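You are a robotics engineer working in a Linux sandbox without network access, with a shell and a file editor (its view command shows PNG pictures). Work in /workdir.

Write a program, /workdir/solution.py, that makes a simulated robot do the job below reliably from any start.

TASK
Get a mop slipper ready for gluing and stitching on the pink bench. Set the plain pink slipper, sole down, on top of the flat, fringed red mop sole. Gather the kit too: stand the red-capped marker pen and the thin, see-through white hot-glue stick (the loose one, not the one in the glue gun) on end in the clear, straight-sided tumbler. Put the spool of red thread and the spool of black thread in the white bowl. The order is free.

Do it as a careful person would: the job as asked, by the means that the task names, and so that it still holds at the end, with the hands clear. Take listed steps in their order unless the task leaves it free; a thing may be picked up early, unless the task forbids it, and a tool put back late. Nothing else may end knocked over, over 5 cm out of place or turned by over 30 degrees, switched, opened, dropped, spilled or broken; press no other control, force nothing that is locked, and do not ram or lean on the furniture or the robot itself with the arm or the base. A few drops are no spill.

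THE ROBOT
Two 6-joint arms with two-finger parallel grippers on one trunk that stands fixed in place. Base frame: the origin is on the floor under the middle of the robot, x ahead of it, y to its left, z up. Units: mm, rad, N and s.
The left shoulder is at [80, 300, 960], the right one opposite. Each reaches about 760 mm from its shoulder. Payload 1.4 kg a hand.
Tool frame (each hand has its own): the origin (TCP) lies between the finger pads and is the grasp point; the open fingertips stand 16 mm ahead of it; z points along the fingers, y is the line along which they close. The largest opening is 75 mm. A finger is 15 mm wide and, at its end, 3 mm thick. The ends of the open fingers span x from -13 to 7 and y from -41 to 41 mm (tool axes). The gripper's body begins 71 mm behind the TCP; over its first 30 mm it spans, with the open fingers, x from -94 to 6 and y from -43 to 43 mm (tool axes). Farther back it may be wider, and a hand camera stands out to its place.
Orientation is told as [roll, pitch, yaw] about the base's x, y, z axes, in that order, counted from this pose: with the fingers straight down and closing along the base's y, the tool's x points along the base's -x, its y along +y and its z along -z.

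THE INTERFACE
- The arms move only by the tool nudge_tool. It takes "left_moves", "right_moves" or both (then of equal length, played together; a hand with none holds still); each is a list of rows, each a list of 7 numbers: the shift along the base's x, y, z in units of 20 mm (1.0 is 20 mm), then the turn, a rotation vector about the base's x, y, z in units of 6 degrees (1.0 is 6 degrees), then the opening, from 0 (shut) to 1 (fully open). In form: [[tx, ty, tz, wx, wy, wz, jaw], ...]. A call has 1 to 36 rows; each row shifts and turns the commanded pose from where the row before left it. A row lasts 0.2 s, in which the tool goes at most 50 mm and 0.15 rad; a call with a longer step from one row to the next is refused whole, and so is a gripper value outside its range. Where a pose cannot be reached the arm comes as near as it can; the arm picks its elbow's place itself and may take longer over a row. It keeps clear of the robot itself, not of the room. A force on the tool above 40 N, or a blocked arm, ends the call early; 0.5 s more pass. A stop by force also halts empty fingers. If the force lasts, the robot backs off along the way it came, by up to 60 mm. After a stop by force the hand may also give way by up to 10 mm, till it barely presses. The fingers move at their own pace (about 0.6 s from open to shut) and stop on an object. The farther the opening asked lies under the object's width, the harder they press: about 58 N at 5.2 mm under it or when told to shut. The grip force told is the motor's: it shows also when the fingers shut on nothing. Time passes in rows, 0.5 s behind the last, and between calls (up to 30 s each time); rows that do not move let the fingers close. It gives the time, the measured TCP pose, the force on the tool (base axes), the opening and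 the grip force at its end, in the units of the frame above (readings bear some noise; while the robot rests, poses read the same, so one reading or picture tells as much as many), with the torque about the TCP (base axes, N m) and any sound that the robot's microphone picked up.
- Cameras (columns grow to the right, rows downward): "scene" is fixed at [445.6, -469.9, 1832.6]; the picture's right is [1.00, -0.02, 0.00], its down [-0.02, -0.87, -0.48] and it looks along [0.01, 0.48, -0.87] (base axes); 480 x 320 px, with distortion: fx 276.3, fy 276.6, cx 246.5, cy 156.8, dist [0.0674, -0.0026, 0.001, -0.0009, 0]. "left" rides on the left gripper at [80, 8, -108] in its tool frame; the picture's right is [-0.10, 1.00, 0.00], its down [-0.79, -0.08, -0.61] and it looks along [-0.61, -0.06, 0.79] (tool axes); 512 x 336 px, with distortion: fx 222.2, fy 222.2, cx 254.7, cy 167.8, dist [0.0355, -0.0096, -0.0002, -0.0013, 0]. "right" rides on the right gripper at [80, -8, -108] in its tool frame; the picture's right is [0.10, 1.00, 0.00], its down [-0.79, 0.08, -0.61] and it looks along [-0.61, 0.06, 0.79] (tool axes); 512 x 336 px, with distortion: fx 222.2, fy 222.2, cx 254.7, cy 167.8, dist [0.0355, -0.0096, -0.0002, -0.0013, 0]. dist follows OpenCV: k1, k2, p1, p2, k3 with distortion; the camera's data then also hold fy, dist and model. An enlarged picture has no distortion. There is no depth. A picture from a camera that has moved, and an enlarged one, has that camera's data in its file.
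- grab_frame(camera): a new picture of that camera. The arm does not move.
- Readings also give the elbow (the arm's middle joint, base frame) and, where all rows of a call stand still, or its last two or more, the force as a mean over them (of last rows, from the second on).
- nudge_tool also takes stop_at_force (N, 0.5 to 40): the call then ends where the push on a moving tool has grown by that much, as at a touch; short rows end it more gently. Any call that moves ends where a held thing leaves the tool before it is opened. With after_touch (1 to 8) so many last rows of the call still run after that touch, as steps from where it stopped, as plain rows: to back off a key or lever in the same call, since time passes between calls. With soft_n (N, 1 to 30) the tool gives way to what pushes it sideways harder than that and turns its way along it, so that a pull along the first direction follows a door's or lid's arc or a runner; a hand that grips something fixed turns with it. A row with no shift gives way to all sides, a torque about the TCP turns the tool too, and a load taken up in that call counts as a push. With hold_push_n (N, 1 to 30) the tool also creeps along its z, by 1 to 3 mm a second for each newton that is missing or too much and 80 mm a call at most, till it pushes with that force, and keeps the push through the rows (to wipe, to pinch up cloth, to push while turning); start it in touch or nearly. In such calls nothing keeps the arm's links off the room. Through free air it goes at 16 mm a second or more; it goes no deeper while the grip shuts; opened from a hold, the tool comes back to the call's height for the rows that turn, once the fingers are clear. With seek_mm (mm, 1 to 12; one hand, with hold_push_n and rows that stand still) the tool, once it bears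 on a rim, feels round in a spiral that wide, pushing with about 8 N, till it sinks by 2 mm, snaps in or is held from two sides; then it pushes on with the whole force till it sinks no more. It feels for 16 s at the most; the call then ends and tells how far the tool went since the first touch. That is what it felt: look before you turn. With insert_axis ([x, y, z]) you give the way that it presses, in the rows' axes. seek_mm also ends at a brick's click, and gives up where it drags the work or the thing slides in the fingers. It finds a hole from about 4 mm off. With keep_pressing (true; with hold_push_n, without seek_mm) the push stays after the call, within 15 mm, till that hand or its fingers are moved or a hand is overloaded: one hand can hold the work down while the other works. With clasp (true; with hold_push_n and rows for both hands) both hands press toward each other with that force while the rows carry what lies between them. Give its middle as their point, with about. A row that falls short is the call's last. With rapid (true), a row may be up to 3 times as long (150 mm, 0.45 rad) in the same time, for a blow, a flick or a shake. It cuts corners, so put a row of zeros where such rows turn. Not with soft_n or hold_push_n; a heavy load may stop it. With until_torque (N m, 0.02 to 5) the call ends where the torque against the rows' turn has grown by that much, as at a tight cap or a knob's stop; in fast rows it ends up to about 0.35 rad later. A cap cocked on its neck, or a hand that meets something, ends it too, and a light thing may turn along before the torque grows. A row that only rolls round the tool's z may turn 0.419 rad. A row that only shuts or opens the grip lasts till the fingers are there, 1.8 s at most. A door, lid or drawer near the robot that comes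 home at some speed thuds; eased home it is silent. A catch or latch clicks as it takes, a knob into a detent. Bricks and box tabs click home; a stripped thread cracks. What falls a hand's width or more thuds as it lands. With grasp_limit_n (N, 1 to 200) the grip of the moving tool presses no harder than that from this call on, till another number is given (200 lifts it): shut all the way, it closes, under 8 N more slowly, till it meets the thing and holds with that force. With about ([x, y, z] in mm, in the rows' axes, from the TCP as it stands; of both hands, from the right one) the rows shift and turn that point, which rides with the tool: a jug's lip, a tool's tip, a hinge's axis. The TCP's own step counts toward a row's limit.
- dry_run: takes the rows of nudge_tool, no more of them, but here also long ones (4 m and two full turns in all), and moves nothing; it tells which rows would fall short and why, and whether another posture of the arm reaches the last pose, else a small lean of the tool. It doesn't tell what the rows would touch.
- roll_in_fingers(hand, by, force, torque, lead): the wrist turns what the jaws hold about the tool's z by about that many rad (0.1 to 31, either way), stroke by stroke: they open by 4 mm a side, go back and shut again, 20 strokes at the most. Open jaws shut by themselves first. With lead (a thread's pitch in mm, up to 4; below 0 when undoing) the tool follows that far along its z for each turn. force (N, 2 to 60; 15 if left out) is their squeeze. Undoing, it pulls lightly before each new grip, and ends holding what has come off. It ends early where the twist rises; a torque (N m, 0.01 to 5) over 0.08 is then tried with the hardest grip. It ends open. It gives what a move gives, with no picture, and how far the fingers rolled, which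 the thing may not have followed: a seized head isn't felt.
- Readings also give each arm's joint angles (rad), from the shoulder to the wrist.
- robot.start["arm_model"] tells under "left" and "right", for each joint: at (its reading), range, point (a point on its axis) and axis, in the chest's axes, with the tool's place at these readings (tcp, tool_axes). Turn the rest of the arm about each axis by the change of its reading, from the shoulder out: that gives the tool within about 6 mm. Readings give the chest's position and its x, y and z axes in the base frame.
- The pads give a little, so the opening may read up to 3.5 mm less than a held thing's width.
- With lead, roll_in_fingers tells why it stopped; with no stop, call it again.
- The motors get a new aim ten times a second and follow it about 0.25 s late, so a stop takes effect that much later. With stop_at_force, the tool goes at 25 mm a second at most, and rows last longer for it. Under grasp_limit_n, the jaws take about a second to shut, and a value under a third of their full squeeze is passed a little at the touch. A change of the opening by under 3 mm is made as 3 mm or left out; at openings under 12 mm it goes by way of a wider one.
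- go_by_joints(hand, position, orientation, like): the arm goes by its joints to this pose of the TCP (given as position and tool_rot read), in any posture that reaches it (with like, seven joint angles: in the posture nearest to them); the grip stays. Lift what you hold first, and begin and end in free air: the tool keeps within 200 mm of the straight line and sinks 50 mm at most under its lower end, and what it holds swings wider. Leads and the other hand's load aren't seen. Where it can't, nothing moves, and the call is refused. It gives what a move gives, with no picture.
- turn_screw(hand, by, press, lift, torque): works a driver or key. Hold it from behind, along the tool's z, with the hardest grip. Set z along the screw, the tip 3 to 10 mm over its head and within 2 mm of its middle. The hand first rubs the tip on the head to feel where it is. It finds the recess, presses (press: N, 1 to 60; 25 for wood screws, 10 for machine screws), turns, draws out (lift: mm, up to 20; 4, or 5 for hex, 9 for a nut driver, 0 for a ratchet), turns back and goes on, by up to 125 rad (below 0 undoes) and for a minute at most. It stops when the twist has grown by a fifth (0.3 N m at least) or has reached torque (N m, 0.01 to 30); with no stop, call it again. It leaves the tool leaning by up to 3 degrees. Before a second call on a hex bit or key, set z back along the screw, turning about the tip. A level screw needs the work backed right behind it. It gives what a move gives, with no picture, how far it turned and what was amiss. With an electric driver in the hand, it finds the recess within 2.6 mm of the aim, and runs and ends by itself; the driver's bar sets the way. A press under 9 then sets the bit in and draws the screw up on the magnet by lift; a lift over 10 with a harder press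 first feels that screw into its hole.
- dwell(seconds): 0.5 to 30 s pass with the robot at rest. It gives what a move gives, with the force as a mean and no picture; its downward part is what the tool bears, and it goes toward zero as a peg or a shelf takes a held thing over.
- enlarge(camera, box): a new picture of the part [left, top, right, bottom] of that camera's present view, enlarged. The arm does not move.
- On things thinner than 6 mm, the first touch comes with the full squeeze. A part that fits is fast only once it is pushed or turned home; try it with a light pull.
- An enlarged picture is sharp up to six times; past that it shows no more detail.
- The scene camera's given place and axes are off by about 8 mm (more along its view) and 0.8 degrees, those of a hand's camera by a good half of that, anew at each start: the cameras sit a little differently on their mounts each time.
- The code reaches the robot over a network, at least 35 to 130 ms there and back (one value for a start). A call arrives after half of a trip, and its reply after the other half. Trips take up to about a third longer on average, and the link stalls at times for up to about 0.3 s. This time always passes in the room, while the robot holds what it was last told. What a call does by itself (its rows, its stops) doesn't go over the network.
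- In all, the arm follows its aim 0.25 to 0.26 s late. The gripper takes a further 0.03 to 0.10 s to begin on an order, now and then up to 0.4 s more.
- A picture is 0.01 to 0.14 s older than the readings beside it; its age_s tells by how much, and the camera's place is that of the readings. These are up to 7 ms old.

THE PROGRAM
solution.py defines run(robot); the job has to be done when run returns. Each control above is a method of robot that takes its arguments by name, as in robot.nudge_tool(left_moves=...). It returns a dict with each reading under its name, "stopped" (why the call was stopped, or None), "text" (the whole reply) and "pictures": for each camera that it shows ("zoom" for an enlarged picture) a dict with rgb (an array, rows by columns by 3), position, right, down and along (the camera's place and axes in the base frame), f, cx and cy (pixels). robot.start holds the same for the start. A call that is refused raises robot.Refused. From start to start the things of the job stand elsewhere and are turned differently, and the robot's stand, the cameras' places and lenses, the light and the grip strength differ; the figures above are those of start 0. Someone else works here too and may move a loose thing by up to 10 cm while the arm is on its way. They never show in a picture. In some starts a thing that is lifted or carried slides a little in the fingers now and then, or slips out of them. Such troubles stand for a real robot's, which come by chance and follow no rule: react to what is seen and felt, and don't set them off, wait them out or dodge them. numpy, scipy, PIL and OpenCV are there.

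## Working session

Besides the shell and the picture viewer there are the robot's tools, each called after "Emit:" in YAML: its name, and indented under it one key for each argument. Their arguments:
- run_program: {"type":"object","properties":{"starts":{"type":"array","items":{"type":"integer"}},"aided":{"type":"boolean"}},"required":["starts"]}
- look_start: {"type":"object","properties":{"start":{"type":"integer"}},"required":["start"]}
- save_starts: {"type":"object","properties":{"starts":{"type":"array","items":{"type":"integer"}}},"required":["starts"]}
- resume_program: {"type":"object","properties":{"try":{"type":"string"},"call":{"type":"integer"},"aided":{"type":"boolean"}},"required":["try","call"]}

Start 0 reads:
t: 0.0
left_position: [398.0, 302.7, 885.1]
left_tool_rot: [0.003, -0.005, 0.002]
left_ft_force: [0.2, 0.4, 0.5]
left_moment: [0.0, 0.06, 0.0]
left_finger_gap: 75.1
left_finger_force: 0.0
left_joint angles: [-0.005, 0.466, 0.0, 1.628, 1.042, 1.574, -0.003]
left_elbow: [199.0, 301.0, 1196.2]
right_position: [396.6, -300.5, 883.7]
right_tool_rot: [0.009, 0.0, 0.0]
right_ft_force: [-0.3, -0.7, 0.2]
right_moment: [0.02, 0.02, 0.02]
right_finger_gap: 75.1
right_finger_force: 0.2
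right_joint angles: [-0.005, 0.468, 0.0, 1.632, 1.044, 1.562, -0.005]
right_elbow: [198.9, -300.9, 1195.9]
chest position: [0.2, -0.1, 960.2]
chest axes: [[1.0, 0.0, 0.0], [0.0, 1.0, 0.0], [0.0, 0.0, 1.0]]
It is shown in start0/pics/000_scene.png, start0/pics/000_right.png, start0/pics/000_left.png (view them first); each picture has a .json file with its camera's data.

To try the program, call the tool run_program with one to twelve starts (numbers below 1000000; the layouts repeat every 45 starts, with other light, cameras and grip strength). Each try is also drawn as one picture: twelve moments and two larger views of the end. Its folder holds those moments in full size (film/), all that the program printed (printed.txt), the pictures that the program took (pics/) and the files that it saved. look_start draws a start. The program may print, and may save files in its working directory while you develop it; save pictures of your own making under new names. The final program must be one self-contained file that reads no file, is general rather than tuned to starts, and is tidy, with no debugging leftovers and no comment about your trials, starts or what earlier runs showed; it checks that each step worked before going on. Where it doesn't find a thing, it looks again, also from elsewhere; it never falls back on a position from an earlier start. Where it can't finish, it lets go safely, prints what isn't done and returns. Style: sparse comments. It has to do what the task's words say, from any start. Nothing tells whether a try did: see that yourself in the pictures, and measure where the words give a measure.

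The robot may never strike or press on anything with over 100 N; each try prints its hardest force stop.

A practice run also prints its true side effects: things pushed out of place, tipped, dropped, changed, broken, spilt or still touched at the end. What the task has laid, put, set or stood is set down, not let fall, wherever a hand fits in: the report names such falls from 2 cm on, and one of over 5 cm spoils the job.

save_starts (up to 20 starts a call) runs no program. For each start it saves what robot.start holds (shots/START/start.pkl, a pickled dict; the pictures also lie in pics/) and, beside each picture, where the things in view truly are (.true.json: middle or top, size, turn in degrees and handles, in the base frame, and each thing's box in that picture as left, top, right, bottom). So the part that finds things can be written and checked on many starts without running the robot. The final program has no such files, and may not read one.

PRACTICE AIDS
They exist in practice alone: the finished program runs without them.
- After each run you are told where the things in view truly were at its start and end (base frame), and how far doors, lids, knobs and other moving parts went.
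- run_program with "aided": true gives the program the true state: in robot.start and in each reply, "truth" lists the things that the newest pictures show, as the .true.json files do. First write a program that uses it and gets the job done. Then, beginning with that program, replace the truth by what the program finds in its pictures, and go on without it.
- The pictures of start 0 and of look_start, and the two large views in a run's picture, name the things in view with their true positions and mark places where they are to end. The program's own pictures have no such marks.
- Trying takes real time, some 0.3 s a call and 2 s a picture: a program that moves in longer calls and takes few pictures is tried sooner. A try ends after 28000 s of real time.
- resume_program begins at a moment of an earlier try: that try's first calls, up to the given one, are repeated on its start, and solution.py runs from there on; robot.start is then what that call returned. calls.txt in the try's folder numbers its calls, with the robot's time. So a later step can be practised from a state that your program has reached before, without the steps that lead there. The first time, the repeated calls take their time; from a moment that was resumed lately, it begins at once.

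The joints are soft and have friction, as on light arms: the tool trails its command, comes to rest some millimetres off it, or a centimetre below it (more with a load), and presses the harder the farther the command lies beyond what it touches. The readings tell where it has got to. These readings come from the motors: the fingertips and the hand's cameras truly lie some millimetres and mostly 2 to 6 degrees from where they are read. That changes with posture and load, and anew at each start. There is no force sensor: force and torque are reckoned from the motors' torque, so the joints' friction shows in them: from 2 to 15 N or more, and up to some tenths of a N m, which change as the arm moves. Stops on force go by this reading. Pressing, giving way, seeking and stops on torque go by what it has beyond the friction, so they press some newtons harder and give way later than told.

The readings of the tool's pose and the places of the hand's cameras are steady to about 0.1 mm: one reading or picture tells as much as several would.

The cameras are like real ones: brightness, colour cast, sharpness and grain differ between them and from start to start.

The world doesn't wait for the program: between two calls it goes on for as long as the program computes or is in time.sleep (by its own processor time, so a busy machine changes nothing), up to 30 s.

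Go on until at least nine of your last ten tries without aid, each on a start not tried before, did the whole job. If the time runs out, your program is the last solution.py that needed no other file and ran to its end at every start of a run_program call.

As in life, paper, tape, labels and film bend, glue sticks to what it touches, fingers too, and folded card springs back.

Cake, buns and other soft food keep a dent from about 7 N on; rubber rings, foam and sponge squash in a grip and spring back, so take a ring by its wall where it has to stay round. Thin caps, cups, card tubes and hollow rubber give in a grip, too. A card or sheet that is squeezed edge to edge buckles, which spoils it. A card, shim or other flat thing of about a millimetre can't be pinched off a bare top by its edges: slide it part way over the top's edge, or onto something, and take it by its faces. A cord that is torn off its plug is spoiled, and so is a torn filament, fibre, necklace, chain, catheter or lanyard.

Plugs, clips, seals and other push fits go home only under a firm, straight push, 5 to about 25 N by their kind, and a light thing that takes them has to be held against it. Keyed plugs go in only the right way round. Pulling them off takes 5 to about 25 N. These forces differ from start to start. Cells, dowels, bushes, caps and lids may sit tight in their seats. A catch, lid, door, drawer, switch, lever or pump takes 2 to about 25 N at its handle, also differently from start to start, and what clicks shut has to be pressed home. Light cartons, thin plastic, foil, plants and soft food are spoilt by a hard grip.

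```bash
cd /workdir; ls -laR . | head -50; cat start0/pics/*.json; nproc; free -g
```

```text
.:
total 16
drwxr-xr-x  4 agent agent 4096 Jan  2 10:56 .
drwxr-xr-x 22 root  root  4096 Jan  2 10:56 ..
drwxr-xr-x  2 agent agent 4096 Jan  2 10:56 pics
drwxr-xr-x  3 agent agent 4096 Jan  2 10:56 start0

./pics:
total 8
drwxr-xr-x 2 agent agent 4096 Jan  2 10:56 .
drwxr-xr-x 4 agent agent 4096 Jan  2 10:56 ..

./start0:
total 12
drwxr-xr-x 3 agent agent 4096 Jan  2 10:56 .
drwxr-xr-x 4 agent agent 4096 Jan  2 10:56 ..
drwxr-xr-x 2 agent agent 4096 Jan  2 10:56 pics

./start0/pics:
total 732
drwxr-xr-x 2 agent agent   4096 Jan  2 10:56 .
drwxr-xr-x 3 agent agent   4096 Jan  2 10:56 ..
-rw-r--r-- 1 agent agent    274 Jan  1  1970 000_left.json
-rw-r--r-- 1 agent agent 257650 Jan  1  1970 000_left.png
-rw-r--r-- 1 agent agent    274 Jan  1  1970 000_right.json
-rw-r--r-- 1 agent agent 213510 Jan  1  1970 000_right.png
-rw-r--r-- 1 agent agent    272 Jan  1  1970 000_scene.json
-rw-r--r-- 1 agent agent 250174 Jan  1  1970 000_scene.png
{"position": [318.4, 311.2, 991.5], "right": [0.0975, 0.9952, 0.0038], "down": [0.785, -0.0791, 0.6144], "along": [0.6118, -0.0569, -0.789], "f": 222.2, "cx": 254.7, "cy": 167.8, "fy": 222.2, "dist": [0.0355, -0.0096, -0.0002, -0.0013, 0], "model": "radial", "age_s": 0.048}{"position": [316.8, -308.3, 992.1], "right": [-0.096, 0.9954, 0.0077], "down": [0.7884, 0.0713, 0.611], "along": [0.6077, 0.0648, -0.7916], "f": 222.2, "cx": 254.7, "cy": 167.8, "fy": 222.2, "dist": [0.0355, -0.0096, -0.0002, -0.0013, 0], "model": "radial", "age_s": 0.041}{"position": [445.6, -469.9, 1832.6], "right": [0.9998, -0.0206, 0.0], "down": [-0.018, -0.8744, -0.4849], "along": [0.01, 0.4848, -0.8746], "f": 276.3, "cx": 246.5, "cy": 156.8, "fy": 276.6, "dist": [0.0674, -0.0026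, 0.001, -0.0009, 0], "model": "radial", "age_s": 0.109}2
               total        used        free      shared  buff/cache   available
Mem:               3           0           3           0           0           3
Swap:              0           0           0
```

View /workdir/start0/pics/000_scene.png

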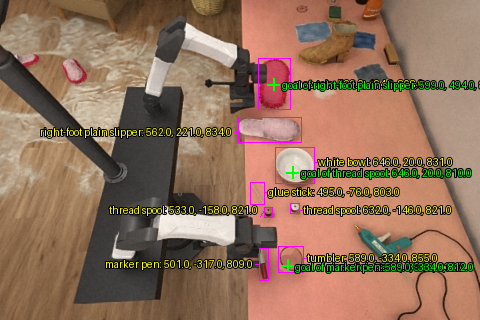

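View /workdir/start0/pics/000_left.png

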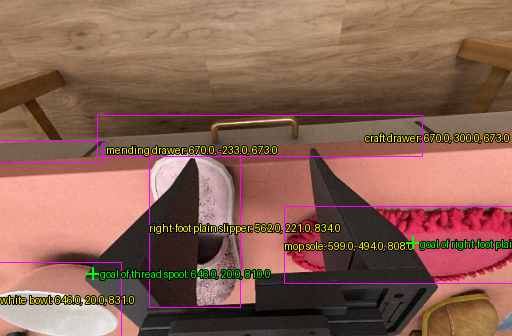

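View /workdir/start0/pics/000_right.png

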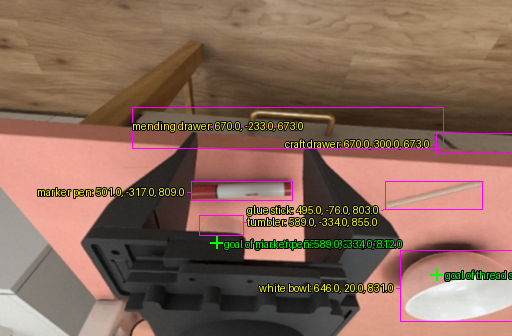

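Emit:
save_starts:
  starts: [0,1,2,3,4,5,6,7,8,9,10,11,12,13,14,15,16,17,18,19]

```text
shots/0: start.pkl, pics/000_scene.true.json, pics/000_right.true.json, pics/000_left.true.json
shots/1: start.pkl, pics/000_scene.true.json, pics/000_right.true.json, pics/000_left.true.json
shots/2: start.pkl, pics/000_scene.true.json, pics/000_right.true.json, pics/000_left.true.json
shots/3: start.pkl, pics/000_scene.true.json, pics/000_right.true.json, pics/000_left.true.json
shots/4: start.pkl, pics/000_scene.true.json, pics/000_right.true.json, pics/000_left.true.json
shots/5: start.pkl, pics/000_scene.true.json, pics/000_right.true.json, pics/000_left.true.json
shots/6: start.pkl, pics/000_scene.true.json, pics/000_right.true.json, pics/000_left.true.json
shots/7: start.pkl, pics/000_scene.true.json, pics/000_right.true.json, pics/000_left.true.json
shots/8: start.pkl, pics/000_scene.true.json, pics/000_right.true.json, pics/000_left.true.json
shots/9: start.pkl, pics/000_scene.true.json, pics/000_right.true.json, pics/000_left.true.json
shots/10: start.pkl, pics/000_scene.true.json, pics/000_right.true.json, pics/000_left.true.json
shots/11: start.pkl, pics/000_scene.true.json, pics/000_right.true.json, pics/000_left.true.json
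shots/12: start.pkl, pics/000_scene.true.json, pics/000_right.true.json, pics/000_left.true.json
shots/13: start.pkl, pics/000_scene.true.json, pics/000_right.true.json, pics/000_left.true.json
shots/14: start.pkl, pics/000_scene.true.json, pics/000_right.true.json, pics/000_left.true.json
shots/15: start.pkl, pics/000_scene.true.json, pics/000_right.true.json, pics/000_left.true.json
shots/16: start.pkl, pics/000_scene.true.json, pics/000_right.true.json, pics/000_left.true.json
shots/17: start.pkl, pics/000_scene.true.json, pics/000_right.true.json, pics/000_left.true.json
shots/18: start.pkl, pics/000_scene.true.json, pics/000_right.true.json, pics/000_left.true.json
shots/19: start.pkl, pics/000_scene.true.json, pics/000_right.true.json, pics/000_left.true.json
```

Emit:
look_start:
  start: 1

```text
t: 0.0
left_position: [397.3, 299.3, 885.1]
left_tool_rot: [0.007, -0.002, -0.011]
left_ft_force: [-0.1, -0.5, 0.3]
left_moment: [0.05, 0.0, -0.02]
left_finger_gap: 74.9
left_finger_force: 0.0
left_joint angles: [0.005, 0.466, 0.0, 1.628, 1.047, 1.578, -0.003]
left_elbow: [199.0, 299.0, 1195.9]
right_position: [393.1, -300.4, 884.5]
right_tool_rot: [0.007, 0.016, 0.0]
right_ft_force: [0.6, -1.2, -0.8]
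right_moment: [0.0, 0.02, 0.01]
right_finger_gap: 74.9
right_finger_force: 0.1
right_joint angles: [-0.005, 0.468, 0.0, 1.63, 1.058, 1.564, -0.005]
right_elbow: [199.1, -301.1, 1195.9]
chest position: [0.0, -0.0, 960.0]
chest axes: [[1.0, 0.0, 0.0], [0.0, 1.0, 0.0], [0.0, 0.0, 1.0]]
pictures: runs/002_start1/pics/000_scene.png, runs/002_start1/pics/000_right.png, runs/002_start1/pics/000_left.png
```

Emit:
save_starts:
  starts: [20,21,22,23,24,25,26,27,28,29,30,31,32,33,34,35,36,37,38,39]

```text
shots/20: start.pkl, pics/000_scene.true.json, pics/000_right.true.json, pics/000_left.true.json
shots/21: start.pkl, pics/000_scene.true.json, pics/000_right.true.json, pics/000_left.true.json
shots/22: start.pkl, pics/000_scene.true.json, pics/000_right.true.json, pics/000_left.true.json
shots/23: start.pkl, pics/000_scene.true.json, pics/000_right.true.json, pics/000_left.true.json
shots/24: start.pkl, pics/000_scene.true.json, pics/000_right.true.json, pics/000_left.true.json
shots/25: start.pkl, pics/000_scene.true.json, pics/000_right.true.json, pics/000_left.true.json
shots/26: start.pkl, pics/000_scene.true.json, pics/000_right.true.json, pics/000_left.true.json
shots/27: start.pkl, pics/000_scene.true.json, pics/000_right.true.json, pics/000_left.true.json
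shots/28: start.pkl, pics/000_scene.true.json, pics/000_right.true.json, pics/000_left.true.json
shots/29: start.pkl, pics/000_scene.true.json, pics/000_right.true.json, pics/000_left.true.json
shots/30: start.pkl, pics/000_scene.true.json, pics/000_right.true.json, pics/000_left.true.json
shots/31: start.pkl, pics/000_scene.true.json, pics/000_right.true.json, pics/000_left.true.json
shots/32: start.pkl, pics/000_scene.true.json, pics/000_right.true.json, pics/000_left.true.json
shots/33: start.pkl, pics/000_scene.true.json, pics/000_right.true.json, pics/000_left.true.json
shots/34: start.pkl, pics/000_scene.true.json, pics/000_right.true.json, pics/000_left.true.json
shots/35: start.pkl, pics/000_scene.true.json, pics/000_right.true.json, pics/000_left.true.json
shots/36: start.pkl, pics/000_scene.true.json, pics/000_right.true.json, pics/000_left.true.json
shots/37: start.pkl, pics/000_scene.true.json, pics/000_right.true.json, pics/000_left.true.json
shots/38: start.pkl, pics/000_scene.true.json, pics/000_right.true.json, pics/000_left.true.json
shots/39: start.pkl, pics/000_scene.true.json, pics/000_right.true.json, pics/000_left.true.json
```

Emit:
save_starts:
  starts: [40,41,42,43,44,45,46,47,48,49]

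```text
shots/40: start.pkl, pics/000_scene.true.json, pics/000_right.true.json, pics/000_left.true.json
shots/41: start.pkl, pics/000_scene.true.json, pics/000_right.true.json, pics/000_left.true.json
shots/42: start.pkl, pics/000_scene.true.json, pics/000_right.true.json, pics/000_left.true.json
shots/43: start.pkl, pics/000_scene.true.json, pics/000_right.true.json, pics/000_left.true.json
shots/44: start.pkl, pics/000_scene.true.json, pics/000_right.true.json, pics/000_left.true.json
shots/45: start.pkl, pics/000_scene.true.json, pics/000_right.true.json, pics/000_left.true.json
shots/46: start.pkl, pics/000_scene.true.json, pics/000_right.true.json, pics/000_left.true.json
shots/47: start.pkl, pics/000_scene.true.json, pics/000_right.true.json, pics/000_left.true.json
shots/48: start.pkl, pics/000_scene.true.json, pics/000_right.true.json, pics/000_left.true.json
shots/49: start.pkl, pics/000_scene.true.json, pics/000_right.true.json, pics/000_left.true.json
```

```bash
cd /workdir; ls shots/0 shots/0/pics; cat shots/0/pics/000_scene.true.json; echo; cat shots/0/pics/000_right.true.json; python3 -c "
import pickle
d=pickle.load(open('shots/0/start.pkl','rb'))
for k,v in d.items():
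    if k=='pictures':
        for c,p in v.items(): print(c,{a:(b if a!='rgb' else b.shape) for a,b in p.items()})
    else: print(k,repr(v))
"; python3 -c "import cv2,scipy,numpy,sys;print(cv2.__version__,scipy.__version__,numpy.__version__,sys.version)"; pip list 2>/dev/null
```

```text
shots/0:
pics
start.pkl

shots/0/pics:
000_left.json
000_left.png
000_left.true.json
000_right.json
000_right.png
000_right.true.json
000_scene.json
000_scene.png
000_scene.true.json
{"time_s": 0.0, "things": [{"name": "thread spool", "centre": [632.0, -146.0, 821.0], "size": [28.0, 28.0, 43.0], "yaw": -132.0, "tilt": 0, "foot_top_z": [800.0, 843.0], "box": [290, 203, 299, 213]}, {"name": "white bowl", "centre": [646.0, 20.0, 831.0], "size": [150.0, 146.0, 61.0], "yaw": -93.0, "tilt": 0, "foot_top_z": [800.0, 861.0], "box": [275, 147, 314, 183]}, {"name": "thread spool", "centre": [533.0, -158.0, 821.0], "size": [28.0, 28.0, 43.0], "yaw": 48.0, "tilt": 0, "foot_top_z": [800.0, 843.0], "box": [264, 207, 272, 217]}, {"name": "glue stick", "centre": [495.0, -76.0, 803.0], "size": [100.0, 7.0, 7.0], "yaw": 118.0, "tilt": 0, "foot_top_z": [800.0, 807.0], "box": [250, 182, 264, 204]}, {"name": "tumbler", "centre": [589.0, -334.0, 855.0], "size": [72.0, 70.0, 110.0], "yaw": -174.0, "tilt": 0, "foot_top_z": [800.0, 910.0], "box": [278, 246, 303, 272]}, {"name": "marker pen", "centre": [501.0, -317.0, 809.0], "size": [135.0, 20.0, 18.0], "yaw": -83.0, "tilt": 0, "foot_top_z": [800.0, 818.0], "box": [259, 248, 268, 280]}, {"name": "right-foot plain slipper", "centre": [562.0, 221.0, 834.0], "size": [270.0, 104.0, 69.0], "yaw": -9.0, "tilt": 0, "foot_top_z": [800.0, 869.0], "box": [238, 117, 301, 142]}, {"name": "mop sole", "centre": [599.0, 494.0, 808.0], "size": [322.0, 156.0, 16.0], "yaw": 83.0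, "tilt": 0, "foot_top_z": [800.0, 816.0], "box": [258, 58, 290, 109]}, {"name": "craft drawer", "centre": [670.0, 300.0, 673.0], "handles": [[462.0, 300.0, 668.0]], "moves": "slides", "axis": [-1.0, 0.0, 0.0], "now": 0.0, "shut_open": [0.0, 340.0]}, {"name": "mending drawer", "centre": [670.0, -233.0, 673.0], "handles": [[462.0, -233.0, 668.0]], "moves": "slides", "axis": [-1.0, 0.0, 0.0], "now": 0.0, "shut_open": [0.0, 340.0]}]}
{"time_s": 0.0, "things": [{"name": "thread spool", "centre": [632.0, -146.0, 821.0], "size": [28.0, 28.0, 43.0], "yaw": -132.0, "tilt": 0, "foot_top_z": [800.0, 843.0]}, {"name": "white bowl", "centre": [646.0, 20.0, 831.0], "size": [150.0, 146.0, 61.0], "yaw": -93.0, "tilt": 0, "foot_top_z": [800.0, 861.0], "box": [400, 250, 518, 321]}, {"name": "thread spool", "centre": [533.0, -158.0, 821.0], "size": [28.0, 28.0, 43.0], "yaw": 48.0, "tilt": 0, "foot_top_z": [800.0, 843.0]}, {"name": "glue stick", "centre": [495.0, -76.0, 803.0], "size": [100.0, 7.0, 7.0], "yaw": 118.0, "tilt": 0, "foot_top_z": [800.0, 807.0], "box": [385, 181, 482, 209]}, {"name": "tumbler", "centre": [589.0, -334.0, 855.0], "size": [72.0, 70.0, 110.0], "yaw": -174.0, "tilt": 0, "foot_top_z": [800.0, 910.0], "box": [199, 215, 243, 235]}, {"name": "marker pen", "centre": [501.0, -317.0, 809.0], "size": [135.0, 20.0, 18.0], "yaw": -83.0, "tilt": 0, "foot_top_z": [800.0, 818.0], "box": [191, 181, 292, 200]}, {"name": "right-foot plain slipper", "centre": [562.0, 221.0, 834.0], "size": [270.0, 104.0, 69.0], "yaw": -9.0, "tilt": 0, "foot_top_z": [800.0, 869.0]}, {"name": "mop sole", "centre": [599.0, 494.0, 808.0], "size": [322.0, 156.0, 16.0], "yaw": 83.0, "tilt": 0, "foot_top_z": [800.0, 816.0]}, {"name": "craft drawer", "centre": [670.0, 300.0, 673.0], "handles": [[462.0, 300.0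, 668.0]], "moves": "slides", "axis": [-1.0, 0.0, 0.0], "now": 0.0, "shut_open": [0.0, 340.0], "box": [436, 133, 518, 153]}, {"name": "mending drawer", "centre": [670.0, -233.0, 673.0], "handles": [[462.0, -233.0, 668.0]], "moves": "slides", "axis": [-1.0, 0.0, 0.0], "now": 0.0, "shut_open": [0.0, 340.0], "box": [132, 107, 443, 148]}]}stopped None
text 't: 0.0\nleft_position: [398.0, 302.7, 885.1]\nleft_tool_rot: [0.003, -0.005, 0.002]\nleft_ft_force: [0.2, 0.4, 0.5]\nleft_moment: [0.0, 0.06, 0.0]\nleft_finger_gap: 75.1\nleft_finger_force: 0.0\nleft_joint angles: [-0.005, 0.466, 0.0, 1.628, 1.042, 1.574, -0.003]\nleft_elbow: [199.0, 301.0, 1196.2]\nright_position: [396.6, -300.5, 883.7]\nright_tool_rot: [0.009, 0.0, 0.0]\nright_ft_force: [-0.3, -0.7, 0.2]\nright_moment: [0.02, 0.02, 0.02]\nright_finger_gap: 75.1\nright_finger_force: 0.2\nright_joint angles: [-0.005, 0.468, 0.0, 1.632, 1.044, 1.562, -0.005]\nright_elbow: [198.9, -300.9, 1195.9]\nchest position: [0.2, -0.1, 960.2]\nchest axes: [[1.0, 0.0, 0.0], [0.0, 1.0, 0.0], [0.0, 0.0, 1.0]]'
t 0.0
left_position [398.0, 302.7, 885.1]
left_tool_rot [0.003, -0.005, 0.002]
left_ft_force [0.2, 0.4, 0.5]
left_moment [0.0, 0.06, 0.0]
left_finger_gap 75.1
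left_finger_force 0.0
left_joint angles [-0.005, 0.466, 0.0, 1.628, 1.042, 1.574, -0.003]
left_elbow [199.0, 301.0, 1196.2]
right_position [396.6, -300.5, 883.7]
right_tool_rot [0.009, 0.0, 0.0]
right_ft_force [-0.3, -0.7, 0.2]
right_moment [0.02, 0.02, 0.02]
right_finger_gap 75.1
right_finger_force 0.2
right_joint angles [-0.005, 0.468, 0.0, 1.632, 1.044, 1.562, -0.005]
right_elbow [198.9, -300.9, 1195.9]
chest position [0.2, -0.1, 960.2]
chest axes [[1.0, 0.0, 0.0], [0.0, 1.0, 0.0], [0.0, 0.0, 1.0]]
scene {'position': array([ 445.6, -469.9, 1832.6]), 'right': array([ 0.9998, -0.0206,  0.    ]), 'down': array([-0.018 , -0.8744, -0.4849]), 'along': array([ 0.01  ,  0.4848, -0.8746]), 'f': 276.3, 'cx': 246.5, 'cy': 156.8, 'fy': 276.6, 'dist': array([ 0.0674, -0.0026,  0.001 , -0.0009,  0.    ]), 'model': 'radial', 'age_s': 0.109, 'rgb': (320, 480, 3)}
right {'position': array([ 316.8, -308.3,  992.1]), 'right': array([-0.096 ,  0.9954,  0.0077]), 'down': array([0.7884, 0.0713, 0.611 ]), 'along': array([ 0.6077,  0.0648, -0.7916]), 'f': 222.2, 'cx': 254.7, 'cy': 167.8, 'fy': 222.2, 'dist': array([ 0.0355, -0.0096, -0.0002, -0.0013,  0.    ]), 'model': 'radial', 'age_s': 0.041, 'rgb': (336, 512, 3)}
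left {'position': array([318.4, 311.2, 991.5]), 'right': array([0.0975, 0.9952, 0.0038]), 'down': array([ 0.785 , -0.0791,  0.6144]), 'along': array([ 0.6118, -0.0569, -0.789 ]), 'f': 222.2, 'cx': 254.7, 'cy': 167.8, 'fy': 222.2, 'dist': array([ 0.0355, -0.0096, -0.0002, -0.0013,  0.    ]), 'model': 'radial', 'age_s': 0.048, 'rgb': (336, 512, 3)}
arm_model {'left': {'at': [-0.00576, 0.46565, 0.0, 1.62804, 1.04266, 1.57499, -0.00401], 'range': [[-2.58309, 3.01942], [-1.53589, 2.05949], [0.0, 0.0], [0.03491, 3.05433], [-1.53589, 1.53589], [0.03491, 3.10669], [-2.05949, 2.05949]], 'point': [[60.0, 300.0, -40.9], [80.0, 300.1, 0.0], [80.0, 300.1, 0.0], [198.5, 300.8, 235.9], [440.8, 302.2, 165.5], [480.6, 302.4, 91.7], [441.3, 302.4, 56.2]], 'axis': [[0.0, 0.0, -1.0], [-0.0058, 1.0, 0.0], [0.0, 0.0, 0.0], [-0.0058, 1.0, 0.0], [-0.0058, 1.0, 0.0], [1.0, 0.0058, 0.0052], [-0.0052, -0.0042, 1.0]], 'slides': [False, False, False, False, False, False, False], 'tcp': [398.0, 302.8, -75.0], 'tool_axes': [[-1.0, -0.0018, -0.0052], [-0.0018, 1.0, 0.0042], [0.0052, 0.0042, -1.0]]}, 'right': {'at': [-0.00471, 0.4674, 0.0, 1.63171, 1.04283, 1.56259, -0.00524], 'range': [[-2.58309, 3.01942], [-1.53589, 2.05949], [0.0, 0.0], [0.03491, 3.05433], [-1.53589, 1.53589], [0.03491, 3.10669], [-2.05949, 2.05949]], 'point': [[60.0, -300.0, -40.9], [80.0, -300.1, 0.0], [80.0, -300.1, 0.0], [199.0, -300.6, 235.7], [440.8, -301.8, 164.0], [480.3, -302.0, 90.0], [440.8, -301.5, 54.7]], 'axis': [[0.0, 0.0, 1.0], [0.0047, 1.0, 0.0], [0.0, 0.0, 0.0], [0.0047, 1.0, 0.0], [0.0047, 1.0, 0.0], [-1.0, 0.0047, 0.0004], [-0.0004, 0.0082, -1.0]], 'slides': [False, False, False, False, False, False, False], 'tcp': [396.7, -300.5, -76.3], 'tool_axes': [[-1.0, -0.0005, 0.0004], [-0.0005, 1.0, 0.0082], [-0.0004, 0.0082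, -1.0]]}}
4.12.0 1.16.1 2.3.5 3.13.15 (main, Aug  5 2026, 12:25:43) [GCC 15.3.0]
```

```bash
cd /workdir; mkdir -p dev; cat > dev/mont.py <<'E'
import pickle,cv2,numpy as np,sys
for k in range(0,45,9):
    ims=[]
    for s in range(k,k+9):
        d=pickle.load(open(f'shots/{s}/start.pkl','rb'))
        im=d['pictures']['scene']['rgb'][:,:,::-1].copy()
        im=cv2.resize(im,None,fx=1.35,fy=1.35,interpolation=cv2.INTER_CUBIC)
        cv2.putText(im,str(s),(5,25),0,0.9,(0,255,255),2)
        ims.append(im)
    cv2.imwrite(f'dev/m{k}.png',np.vstack([np.hstack(ims[i:i+3]) for i in (0,3,6)]))
E
python3 dev/mont.py
python3 - <<'E'
import json,pickle
for s in range(50):
    t=json.load(open(f'/workdir/shots/{s}/pics/000_scene.true.json'))['things']
    d=pickle.load(open(f'/workdir/shots/{s}/start.pkl','rb'))
    print(s,d['pictures']['scene']['position'],d['left_position'],d['right_position'])
    for o in sorted(t,key=lambda o:o['name']):
        if 'size' in o: print('    ',o['name'],o['centre'],o['size'],o['yaw'],o['tilt'],o['foot_top_z'])
    if s>7: break
E
```

```text
0 [ 445.6 -469.9 1832.6] [398.0, 302.7, 885.1] [396.6, -300.5, 883.7]
     glue stick [495.0, -76.0, 803.0] [100.0, 7.0, 7.0] 118.0 0 [800.0, 807.0]
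     marker pen [501.0, -317.0, 809.0] [135.0, 20.0, 18.0] -83.0 0 [800.0, 818.0]
     mop sole [599.0, 494.0, 808.0] [322.0, 156.0, 16.0] 83.0 0 [800.0, 816.0]
     right-foot plain slipper [562.0, 221.0, 834.0] [270.0, 104.0, 69.0] -9.0 0 [800.0, 869.0]
     thread spool [632.0, -146.0, 821.0] [28.0, 28.0, 43.0] -132.0 0 [800.0, 843.0]
     thread spool [533.0, -158.0, 821.0] [28.0, 28.0, 43.0] 48.0 0 [800.0, 843.0]
     tumbler [589.0, -334.0, 855.0] [72.0, 70.0, 110.0] -174.0 0 [800.0, 910.0]
     white bowl [646.0, 20.0, 831.0] [150.0, 146.0, 61.0] -93.0 0 [800.0, 861.0]
1 [ 542.6 -857.6 1543.6] [397.3, 299.3, 885.1] [393.1, -300.4, 884.5]
     glue stick [523.0, -211.0, 803.0] [100.0, 7.0, 7.0] 150.0 0 [800.0, 807.0]
     marker pen [508.0, -399.0, 809.0] [135.0, 20.0, 18.0] 127.0 0 [800.0, 818.0]
     mop sole [681.0, 343.0, 808.0] [322.0, 156.0, 16.0] -162.0 0 [800.0, 816.0]
     right-foot plain slipper [600.0, 111.0, 834.0] [270.0, 104.0, 69.0] 0.0 0 [800.0, 869.0]
     thread spool [730.0, -237.0, 821.0] [28.0, 28.0, 43.0] -134.0 0 [800.0, 843.0]
     thread spool [619.0, -237.0, 821.0] [28.0, 28.0, 43.0] -105.0 0 [800.0, 843.0]
     tumbler [624.0, -368.0, 855.0] [72.0, 70.0, 110.0] -164.0 0 [800.0, 910.0]
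     white bowl [583.0, -58.0, 831.0] [150.0, 146.0, 61.0] -86.0 0 [800.0, 861.0]
2 [ 887.5 -647.9 1712.9] [397.1, 299.5, 885.6] [397.1, -299.5, 884.4]
     glue stick [540.0, -160.0, 803.0] [100.0, 7.0, 7.0] 90.0 0 [800.0, 807.0]
     marker pen [617.0, -415.0, 809.0] [135.0, 20.0, 18.0] 145.0 0 [800.0, 818.0]
     mop sole [687.0, 431.0, 808.0] [322.0, 156.0, 16.0] 4.0 0 [800.0, 816.0]
     right-foot plain slipper [647.0, 135.0, 834.0] [270.0, 104.0, 69.0] 175.0 0 [800.0, 869.0]
     thread spool [647.0, -151.0, 821.0] [28.0, 28.0, 43.0] 23.0 0 [800.0, 843.0]
     thread spool [580.0, -171.0, 821.0] [28.0, 28.0, 43.0] 176.0 0 [800.0, 843.0]
     tumbler [653.0, -289.0, 855.0] [72.0, 70.0, 110.0] -131.0 0 [800.0, 910.0]
     white bowl [590.0, -20.0, 831.0] [150.0, 146.0, 61.0] 0.0 0 [800.0, 861.0]
3 [1019.4  712.9 1630.6] [393.0, 297.4, 887.7] [397.9, -302.8, 884.6]
     glue stick [603.0, -177.0, 803.0] [100.0, 7.0, 7.0] 108.0 0 [800.0, 807.0]
     marker pen [529.0, -299.0, 809.0] [135.0, 20.0, 18.0] -28.0 0 [800.0, 818.0]
     mop sole [617.0, 423.0, 808.0] [322.0, 156.0, 16.0] 31.0 0 [800.0, 816.0]
     right-foot plain slipper [577.0, 202.0, 834.0] [270.0, 104.0, 69.0] -178.0 0 [800.0, 869.0]
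     thread spool [672.0, -73.0, 821.0] [28.0, 28.0, 43.0] -13.0 0 [800.0, 843.0]
     thread spool [521.0, -202.0, 821.0] [28.0, 28.0, 43.0] 106.0 0 [800.0, 843.0]
     tumbler [686.0, -191.0, 855.0] [72.0, 70.0, 110.0] -34.0 0 [800.0, 910.0]
     white bowl [518.0, 38.0, 831.0] [150.0, 146.0, 61.0] 170.0 0 [800.0, 861.0]
4 [1062.4  425.4 1752.3] [397.6, 299.2, 884.9] [398.4, -303.3, 883.9]
     glue stick [504.0, -206.0, 803.0] [100.0, 7.0, 7.0] 180.0 0 [800.0, 807.0]
     marker pen [645.0, -320.0, 809.0] [135.0, 20.0, 18.0] 0.0 0 [800.0, 818.0]
     mop sole [637.0, 417.0, 808.0] [322.0, 156.0, 16.0] -170.0 0 [800.0, 816.0]
     right-foot plain slipper [600.0, 161.0, 834.0] [270.0, 104.0, 69.0] 0.0 0 [800.0, 869.0]
     thread spool [767.0, -121.0, 821.0] [28.0, 28.0, 43.0] 149.0 0 [800.0, 843.0]
     thread spool [560.0, -135.0, 821.0] [28.0, 28.0, 43.0] -133.0 0 [800.0, 843.0]
     tumbler [638.0, -196.0, 855.0] [72.0, 70.0, 110.0] 169.0 0 [800.0, 910.0]
     white bowl [630.0, 0.0, 831.0] [150.0, 146.0, 61.0] 166.0 0 [800.0, 861.0]
5 [ 972.5 -721.9 2041.6] [398.6, 301.7, 884.8] [397.8, -299.6, 884.3]
     glue stick [490.0, -116.0, 803.0] [100.0, 7.0, 7.0] 1.0 0 [800.0, 807.0]
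     marker pen [502.0, -349.0, 809.0] [135.0, 20.0, 18.0] 5.0 0 [800.0, 818.0]
     mop sole [752.0, 342.0, 808.0] [322.0, 156.0, 16.0] -170.0 0 [800.0, 816.0]
     right-foot plain slipper [557.0, 144.0, 834.0] [270.0, 104.0, 69.0] -1.0 0 [800.0, 869.0]
     thread spool [754.0, -139.0, 821.0] [28.0, 28.0, 43.0] 37.0 0 [800.0, 843.0]
     thread spool [635.0, -253.0, 821.0] [28.0, 28.0, 43.0] 178.0 0 [800.0, 843.0]
     tumbler [732.0, -218.0, 855.0] [72.0, 70.0, 110.0] -83.0 0 [800.0, 910.0]
     white bowl [597.0, -22.0, 831.0] [150.0, 146.0, 61.0] 89.0 0 [800.0, 861.0]
6 [ 770.8 -801.6 1561.5] [397.8, 302.7, 884.7] [396.2, -303.0, 883.7]
     glue stick [521.0, -183.0, 803.0] [100.0, 7.0, 7.0] 14.0 0 [800.0, 807.0]
     marker pen [611.0, -368.0, 809.0] [135.0, 20.0, 18.0] -76.0 0 [800.0, 818.0]
     mop sole [713.0, 373.0, 808.0] [322.0, 156.0, 16.0] 0.0 0 [800.0, 816.0]
     right-foot plain slipper [600.0, 161.0, 834.0] [270.0, 104.0, 69.0] 0.0 0 [800.0, 869.0]
     thread spool [630.0, -121.0, 821.0] [28.0, 28.0, 43.0] -5.0 0 [800.0, 843.0]
     thread spool [568.0, -236.0, 821.0] [28.0, 28.0, 43.0] -34.0 0 [800.0, 843.0]
     tumbler [673.0, -217.0, 855.0] [72.0, 70.0, 110.0] -143.0 0 [800.0, 910.0]
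     white bowl [541.0, 14.0, 831.0] [150.0, 146.0, 61.0] 4.0 0 [800.0, 861.0]
7 [ 701.7 -613.4 1677.5] [399.6, 300.8, 885.5] [396.2, -303.2, 884.6]
     glue stick [538.0, -98.0, 803.0] [100.0, 7.0, 7.0] 138.0 0 [800.0, 807.0]
     marker pen [500.0, -337.0, 809.0] [135.0, 20.0, 18.0] 152.0 0 [800.0, 818.0]
     mop sole [583.0, 484.0, 808.0] [322.0, 156.0, 16.0] -179.0 0 [800.0, 816.0]
     right-foot plain slipper [614.0, 215.0, 834.0] [270.0, 104.0, 69.0] 3.0 0 [800.0, 869.0]
     thread spool [711.0, 0.0, 821.0] [28.0, 28.0, 43.0] -50.0 0 [800.0, 843.0]
     thread spool [626.0, -176.0, 821.0] [28.0, 28.0, 43.0] 39.0 0 [800.0, 843.0]
     tumbler [545.0, -228.0, 855.0] [72.0, 70.0, 110.0] 60.0 0 [800.0, 910.0]
     white bowl [562.0, 42.0, 831.0] [150.0, 146.0, 61.0] -93.0 0 [800.0, 861.0]
8 [ 979.6  635.3 1682.9] [397.8, 299.2, 885.0] [397.4, -299.0, 884.4]
     glue stick [490.0, -160.0, 803.0] [100.0, 7.0, 7.0] 90.0 0 [800.0, 807.0]
     marker pen [523.0, -299.0, 809.0] [135.0, 20.0, 18.0] 87.0 0 [800.0, 818.0]
     mop sole [623.0, 372.0, 808.0] [322.0, 156.0, 16.0] 153.0 0 [800.0, 816.0]
     right-foot plain slipper [565.0, 143.0, 834.0] [270.0, 104.0, 69.0] 173.0 0 [800.0, 869.0]
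     thread spool [739.0, -226.0, 821.0] [28.0, 28.0, 43.0] 150.0 0 [800.0, 843.0]
     thread spool [645.0, -236.0, 821.0] [28.0, 28.0, 43.0] 137.0 0 [800.0, 843.0]
     tumbler [680.0, -367.0, 855.0] [72.0, 70.0, 110.0] -96.0 0 [800.0, 910.0]
     white bowl [540.0, -20.0, 831.0] [150.0, 146.0, 61.0] 0.0 0 [800.0, 861.0]
```

View /workdir/dev/m0.png

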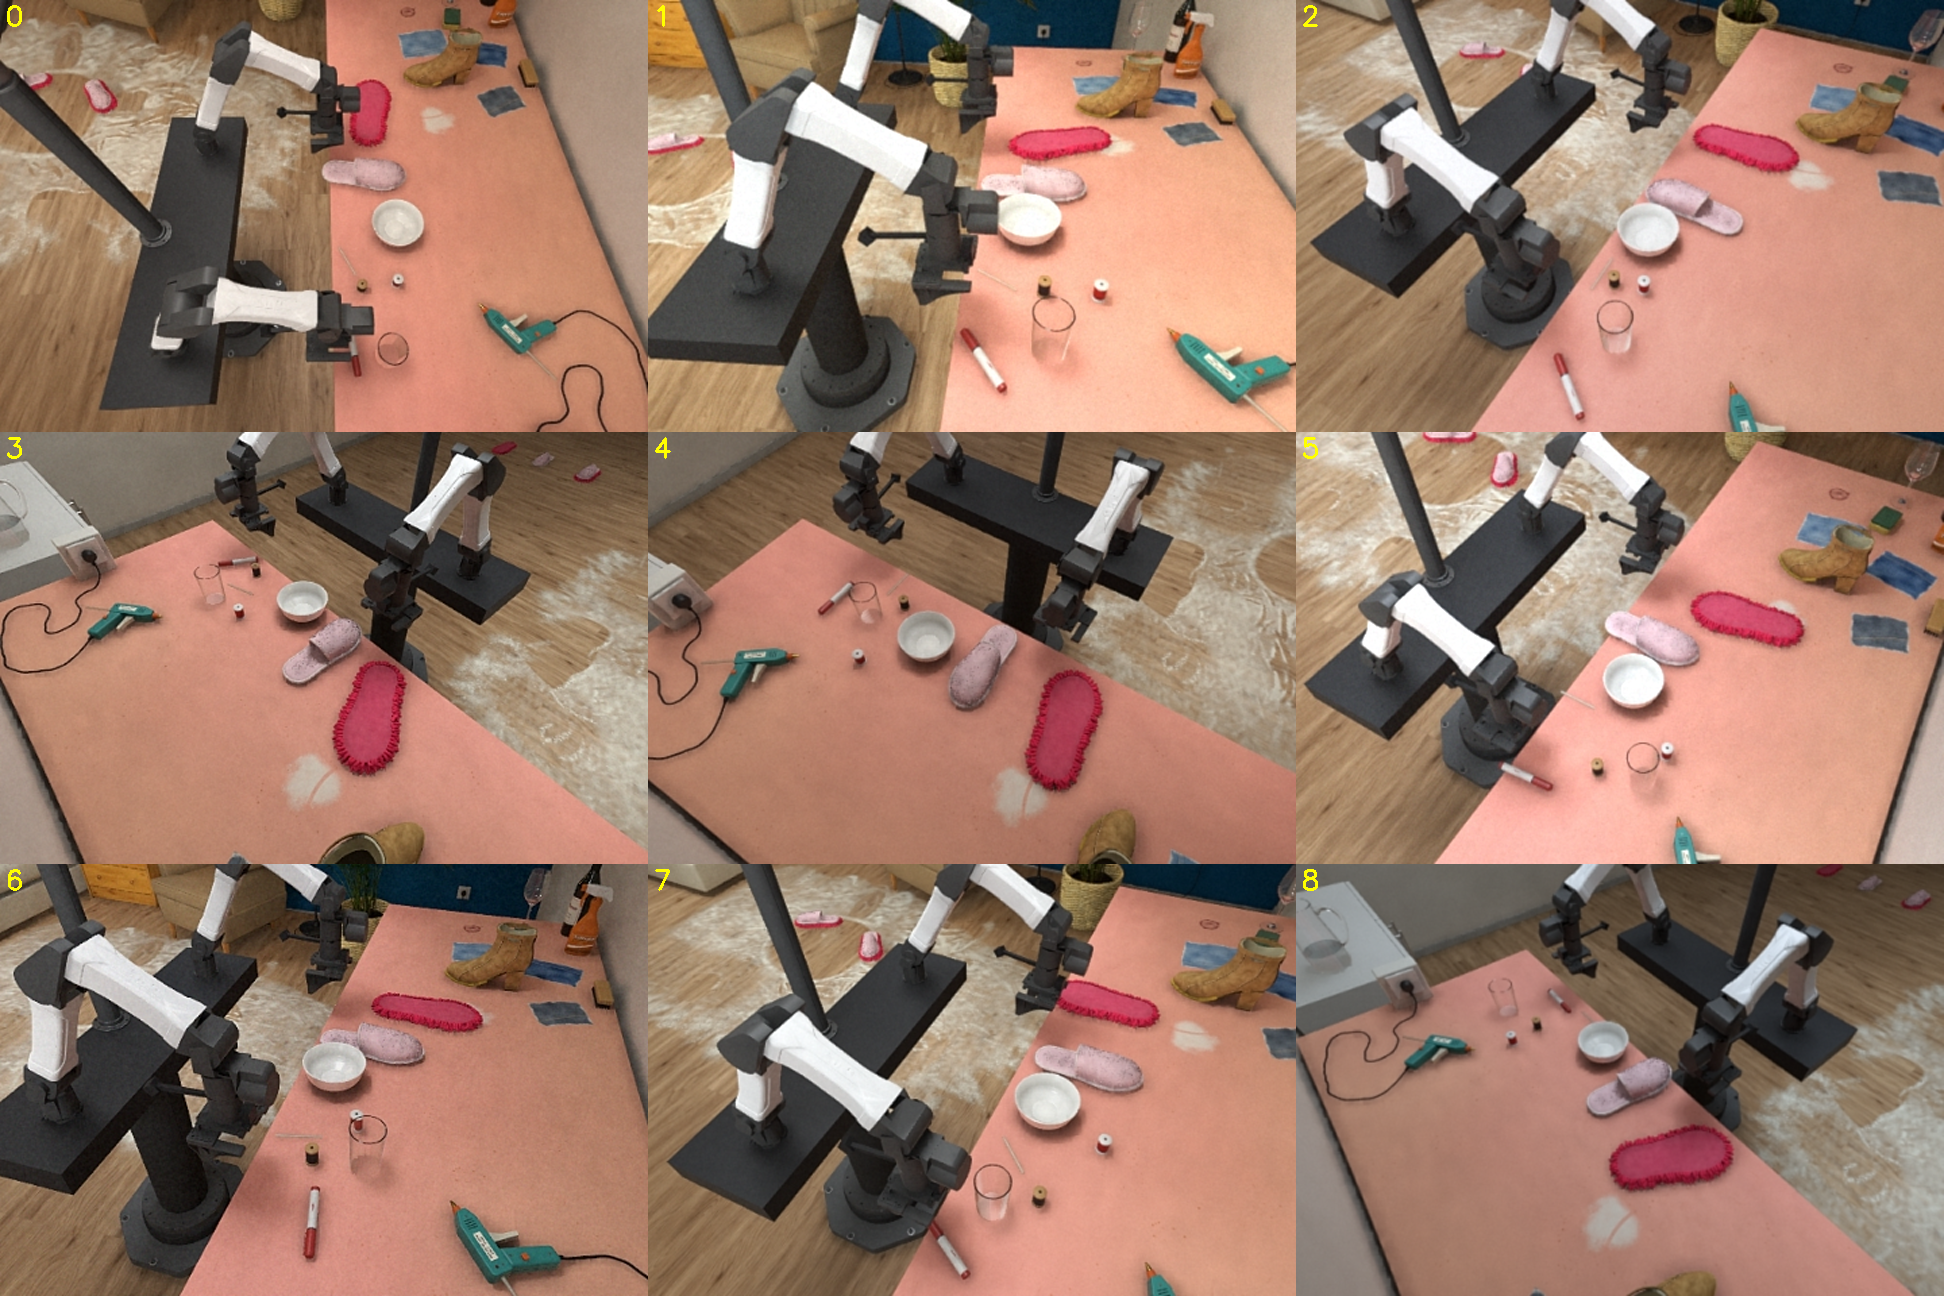

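```bash
cd /workdir; cat > dev/layouts.py <<'E'
import json,pickle,numpy as np,cv2
def things(s):
    t=json.load(open(f'/workdir/shots/{s}/pics/000_scene.true.json'))['things']
    return [o for o in t if 'size' in o]
if __name__=='__main__':
  from collections import defaultdict
  R=defaultdict(list)
  tiles=[]
  for s in range(48):
    T=things(s)
    im=np.full((300,400,3),255,np.uint8)
    sc=0.3
    P=lambda x,y:(int(200-(y-50)*sc),int(290-(x-300)*sc*1.0))
    for o in T:
        R[o['name']].append(o['centre']+o['size']+[o['yaw'],o['tilt']])
        c=o['centre'];a=np.radians(o['yaw']);u=np.array([np.cos(a),np.sin(a)]);v=np.array([-u[1],u[0]])
        if o['name'] in('tumbler','white bowl','thread spool'):
            cv2.circle(im,P(*c[:2]),int(o['size'][0]/2*sc),{'tumbler':(255,0,0),'white bowl':(0,0,0),'thread spool':(0,150,0)}[o['name']],1)
        else:
            pts=[P(*(np.array(c[:2])+u*o['size'][0]/2*i+v*o['size'][1]/2*j)) for i,j in((1,1),(1,-1),(-1,-1),(-1,1))]
            cv2.polylines(im,[np.array(pts)],True,{'mop sole':(0,0,255),'marker pen':(0,0,200),'glue stick':(0,150,200)}.get(o['name'],(200,0,200)),1)
            cv2.circle(im,P(*(np.array(c[:2])+u*o['size'][0]/2)),2,(0,0,0),-1)
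    cv2.putText(im,str(s)+' n=%d'%len(T),(5,120),0,0.6,(0,0,0),1)
    tiles.append(im[100:])
  cv2.imwrite('/workdir/dev/lay.png',np.vstack([np.hstack(tiles[i:i+4]) for i in range(0,24,4)]))
  cv2.imwrite('/workdir/dev/lay2.png',np.vstack([np.hstack(tiles[i:i+4]) for i in range(24,48,4)]))
  for k,v in R.items():
    v=np.array(v);print(k,len(v),v.min(0),v.max(0))
  C=np.array([pickle.load(open(f'/workdir/shots/{s}/start.pkl','rb'))['pictures']['scene']['position'] for s in range(50)])
  print(C.min(0),C.max(0))
  for s in (0,45,1,46):
    d=pickle.load(open(f'/workdir/shots/{s}/start.pkl','rb'))
    print(s,[(o['name'],o['centre'],o['yaw']) for o in things(s)][:3],{k:(p['position'],p['f'],p['dist']) for k,p in d['pictures'].items()})
E
python3 dev/layouts.py
```

```text
thread spool 96 [ 466. -332.  821.   28.   28.   43. -179.    0.] [780.  11. 821.  28.  28.  43. 178.   0.]
white bowl 48 [ 505. -121.  831.  150.  146.   61. -178.    0.] [710.  82. 831. 150. 146.  61. 170.   0.]
glue stick 48 [ 463. -314.  803.  100.    7.    7. -179.    0.] [670. -43. 803. 100.   7.   7. 180.   0.]
tumbler 48 [ 545. -429.  855.   72.   70.  110. -178.    0.] [777. -95. 855.  72.  70. 110. 169.   0.]
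marker pen 48 [ 466. -479.  809.  135.   20.   18. -165.    0.] [ 645. -171.  809.  135.   20.   18.  176.    0.]
right-foot plain slipper 48 [ 553.   72.  834.  270.  104.   69. -178.    0.] [733. 261. 834. 270. 104.  69. 179.   0.]
mop sole 48 [ 536.  257.  808.  322.  156.   16. -179.    0.] [767. 494. 808. 322. 156.  16. 178.   0.]
[  161.5 -1001.5  1491.8] [1137.4  904.2 2042.6]
0 [('thread spool', [632.0, -146.0, 821.0], -132.0), ('white bowl', [646.0, 20.0, 831.0], -93.0), ('thread spool', [533.0, -158.0, 821.0], 48.0)] {'scene': (array([ 445.6, -469.9, 1832.6]), 276.3, array([ 0.0674, -0.0026,  0.001 , -0.0009,  0.    ])), 'right': (array([ 316.8, -308.3,  992.1]), 222.2, array([ 0.0355, -0.0096, -0.0002, -0.0013,  0.    ])), 'left': (array([318.4, 311.2, 991.5]), 222.2, array([ 0.0355, -0.0096, -0.0002, -0.0013,  0.    ]))}
45 [('thread spool', [632.0, -146.0, 821.0], -132.0), ('white bowl', [646.0, 20.0, 831.0], -93.0), ('thread spool', [533.0, -158.0, 821.0], 48.0)] {'scene': (array([ 467.9,  825.1, 1771.3]), 266.9, array([ 0.0674, -0.0026,  0.001 , -0.0009,  0.    ])), 'right': (array([ 317.8, -308.2,  990.6]), 222.2, array([ 0.0355, -0.0096, -0.0002, -0.0013,  0.    ])), 'left': (array([318.5, 311.4, 991.7]), 222.2, array([ 0.0355, -0.0096, -0.0002, -0.0013,  0.    ]))}
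1 [('thread spool', [730.0, -237.0, 821.0], -134.0), ('white bowl', [583.0, -58.0, 831.0], -86.0), ('thread spool', [619.0, -237.0, 821.0], -105.0)] {'scene': (array([ 542.6, -857.6, 1543.6]), 337.9, array([ 0.0674, -0.0026,  0.001 , -0.0009,  0.    ])), 'right': (array([ 314.9, -308.4,  994. ]), 222.2, array([ 0.0355, -0.0096, -0.0002, -0.0013,  0.    ])), 'left': (array([318.3, 308.2, 992. ]), 222.2, array([ 0.0355, -0.0096, -0.0002, -0.0013,  0.    ]))}
46 [('thread spool', [730.0, -237.0, 821.0], -134.0), ('white bowl', [583.0, -58.0, 831.0], -86.0), ('thread spool', [619.0, -237.0, 821.0], -105.0)] {'scene': (array([ 829.7,  587.9, 1787.9]), 259.9, array([ 0.0674, -0.0026,  0.001 , -0.0009,  0.    ])), 'right': (array([ 314.9, -308.8,  993.7]), 222.2, array([ 0.0355, -0.0096, -0.0002, -0.0013,  0.    ])), 'left': (array([318. , 308.5, 991.9]), 222.2, array([ 0.0355, -0.0096, -0.0002, -0.0013,  0.    ]))}
```

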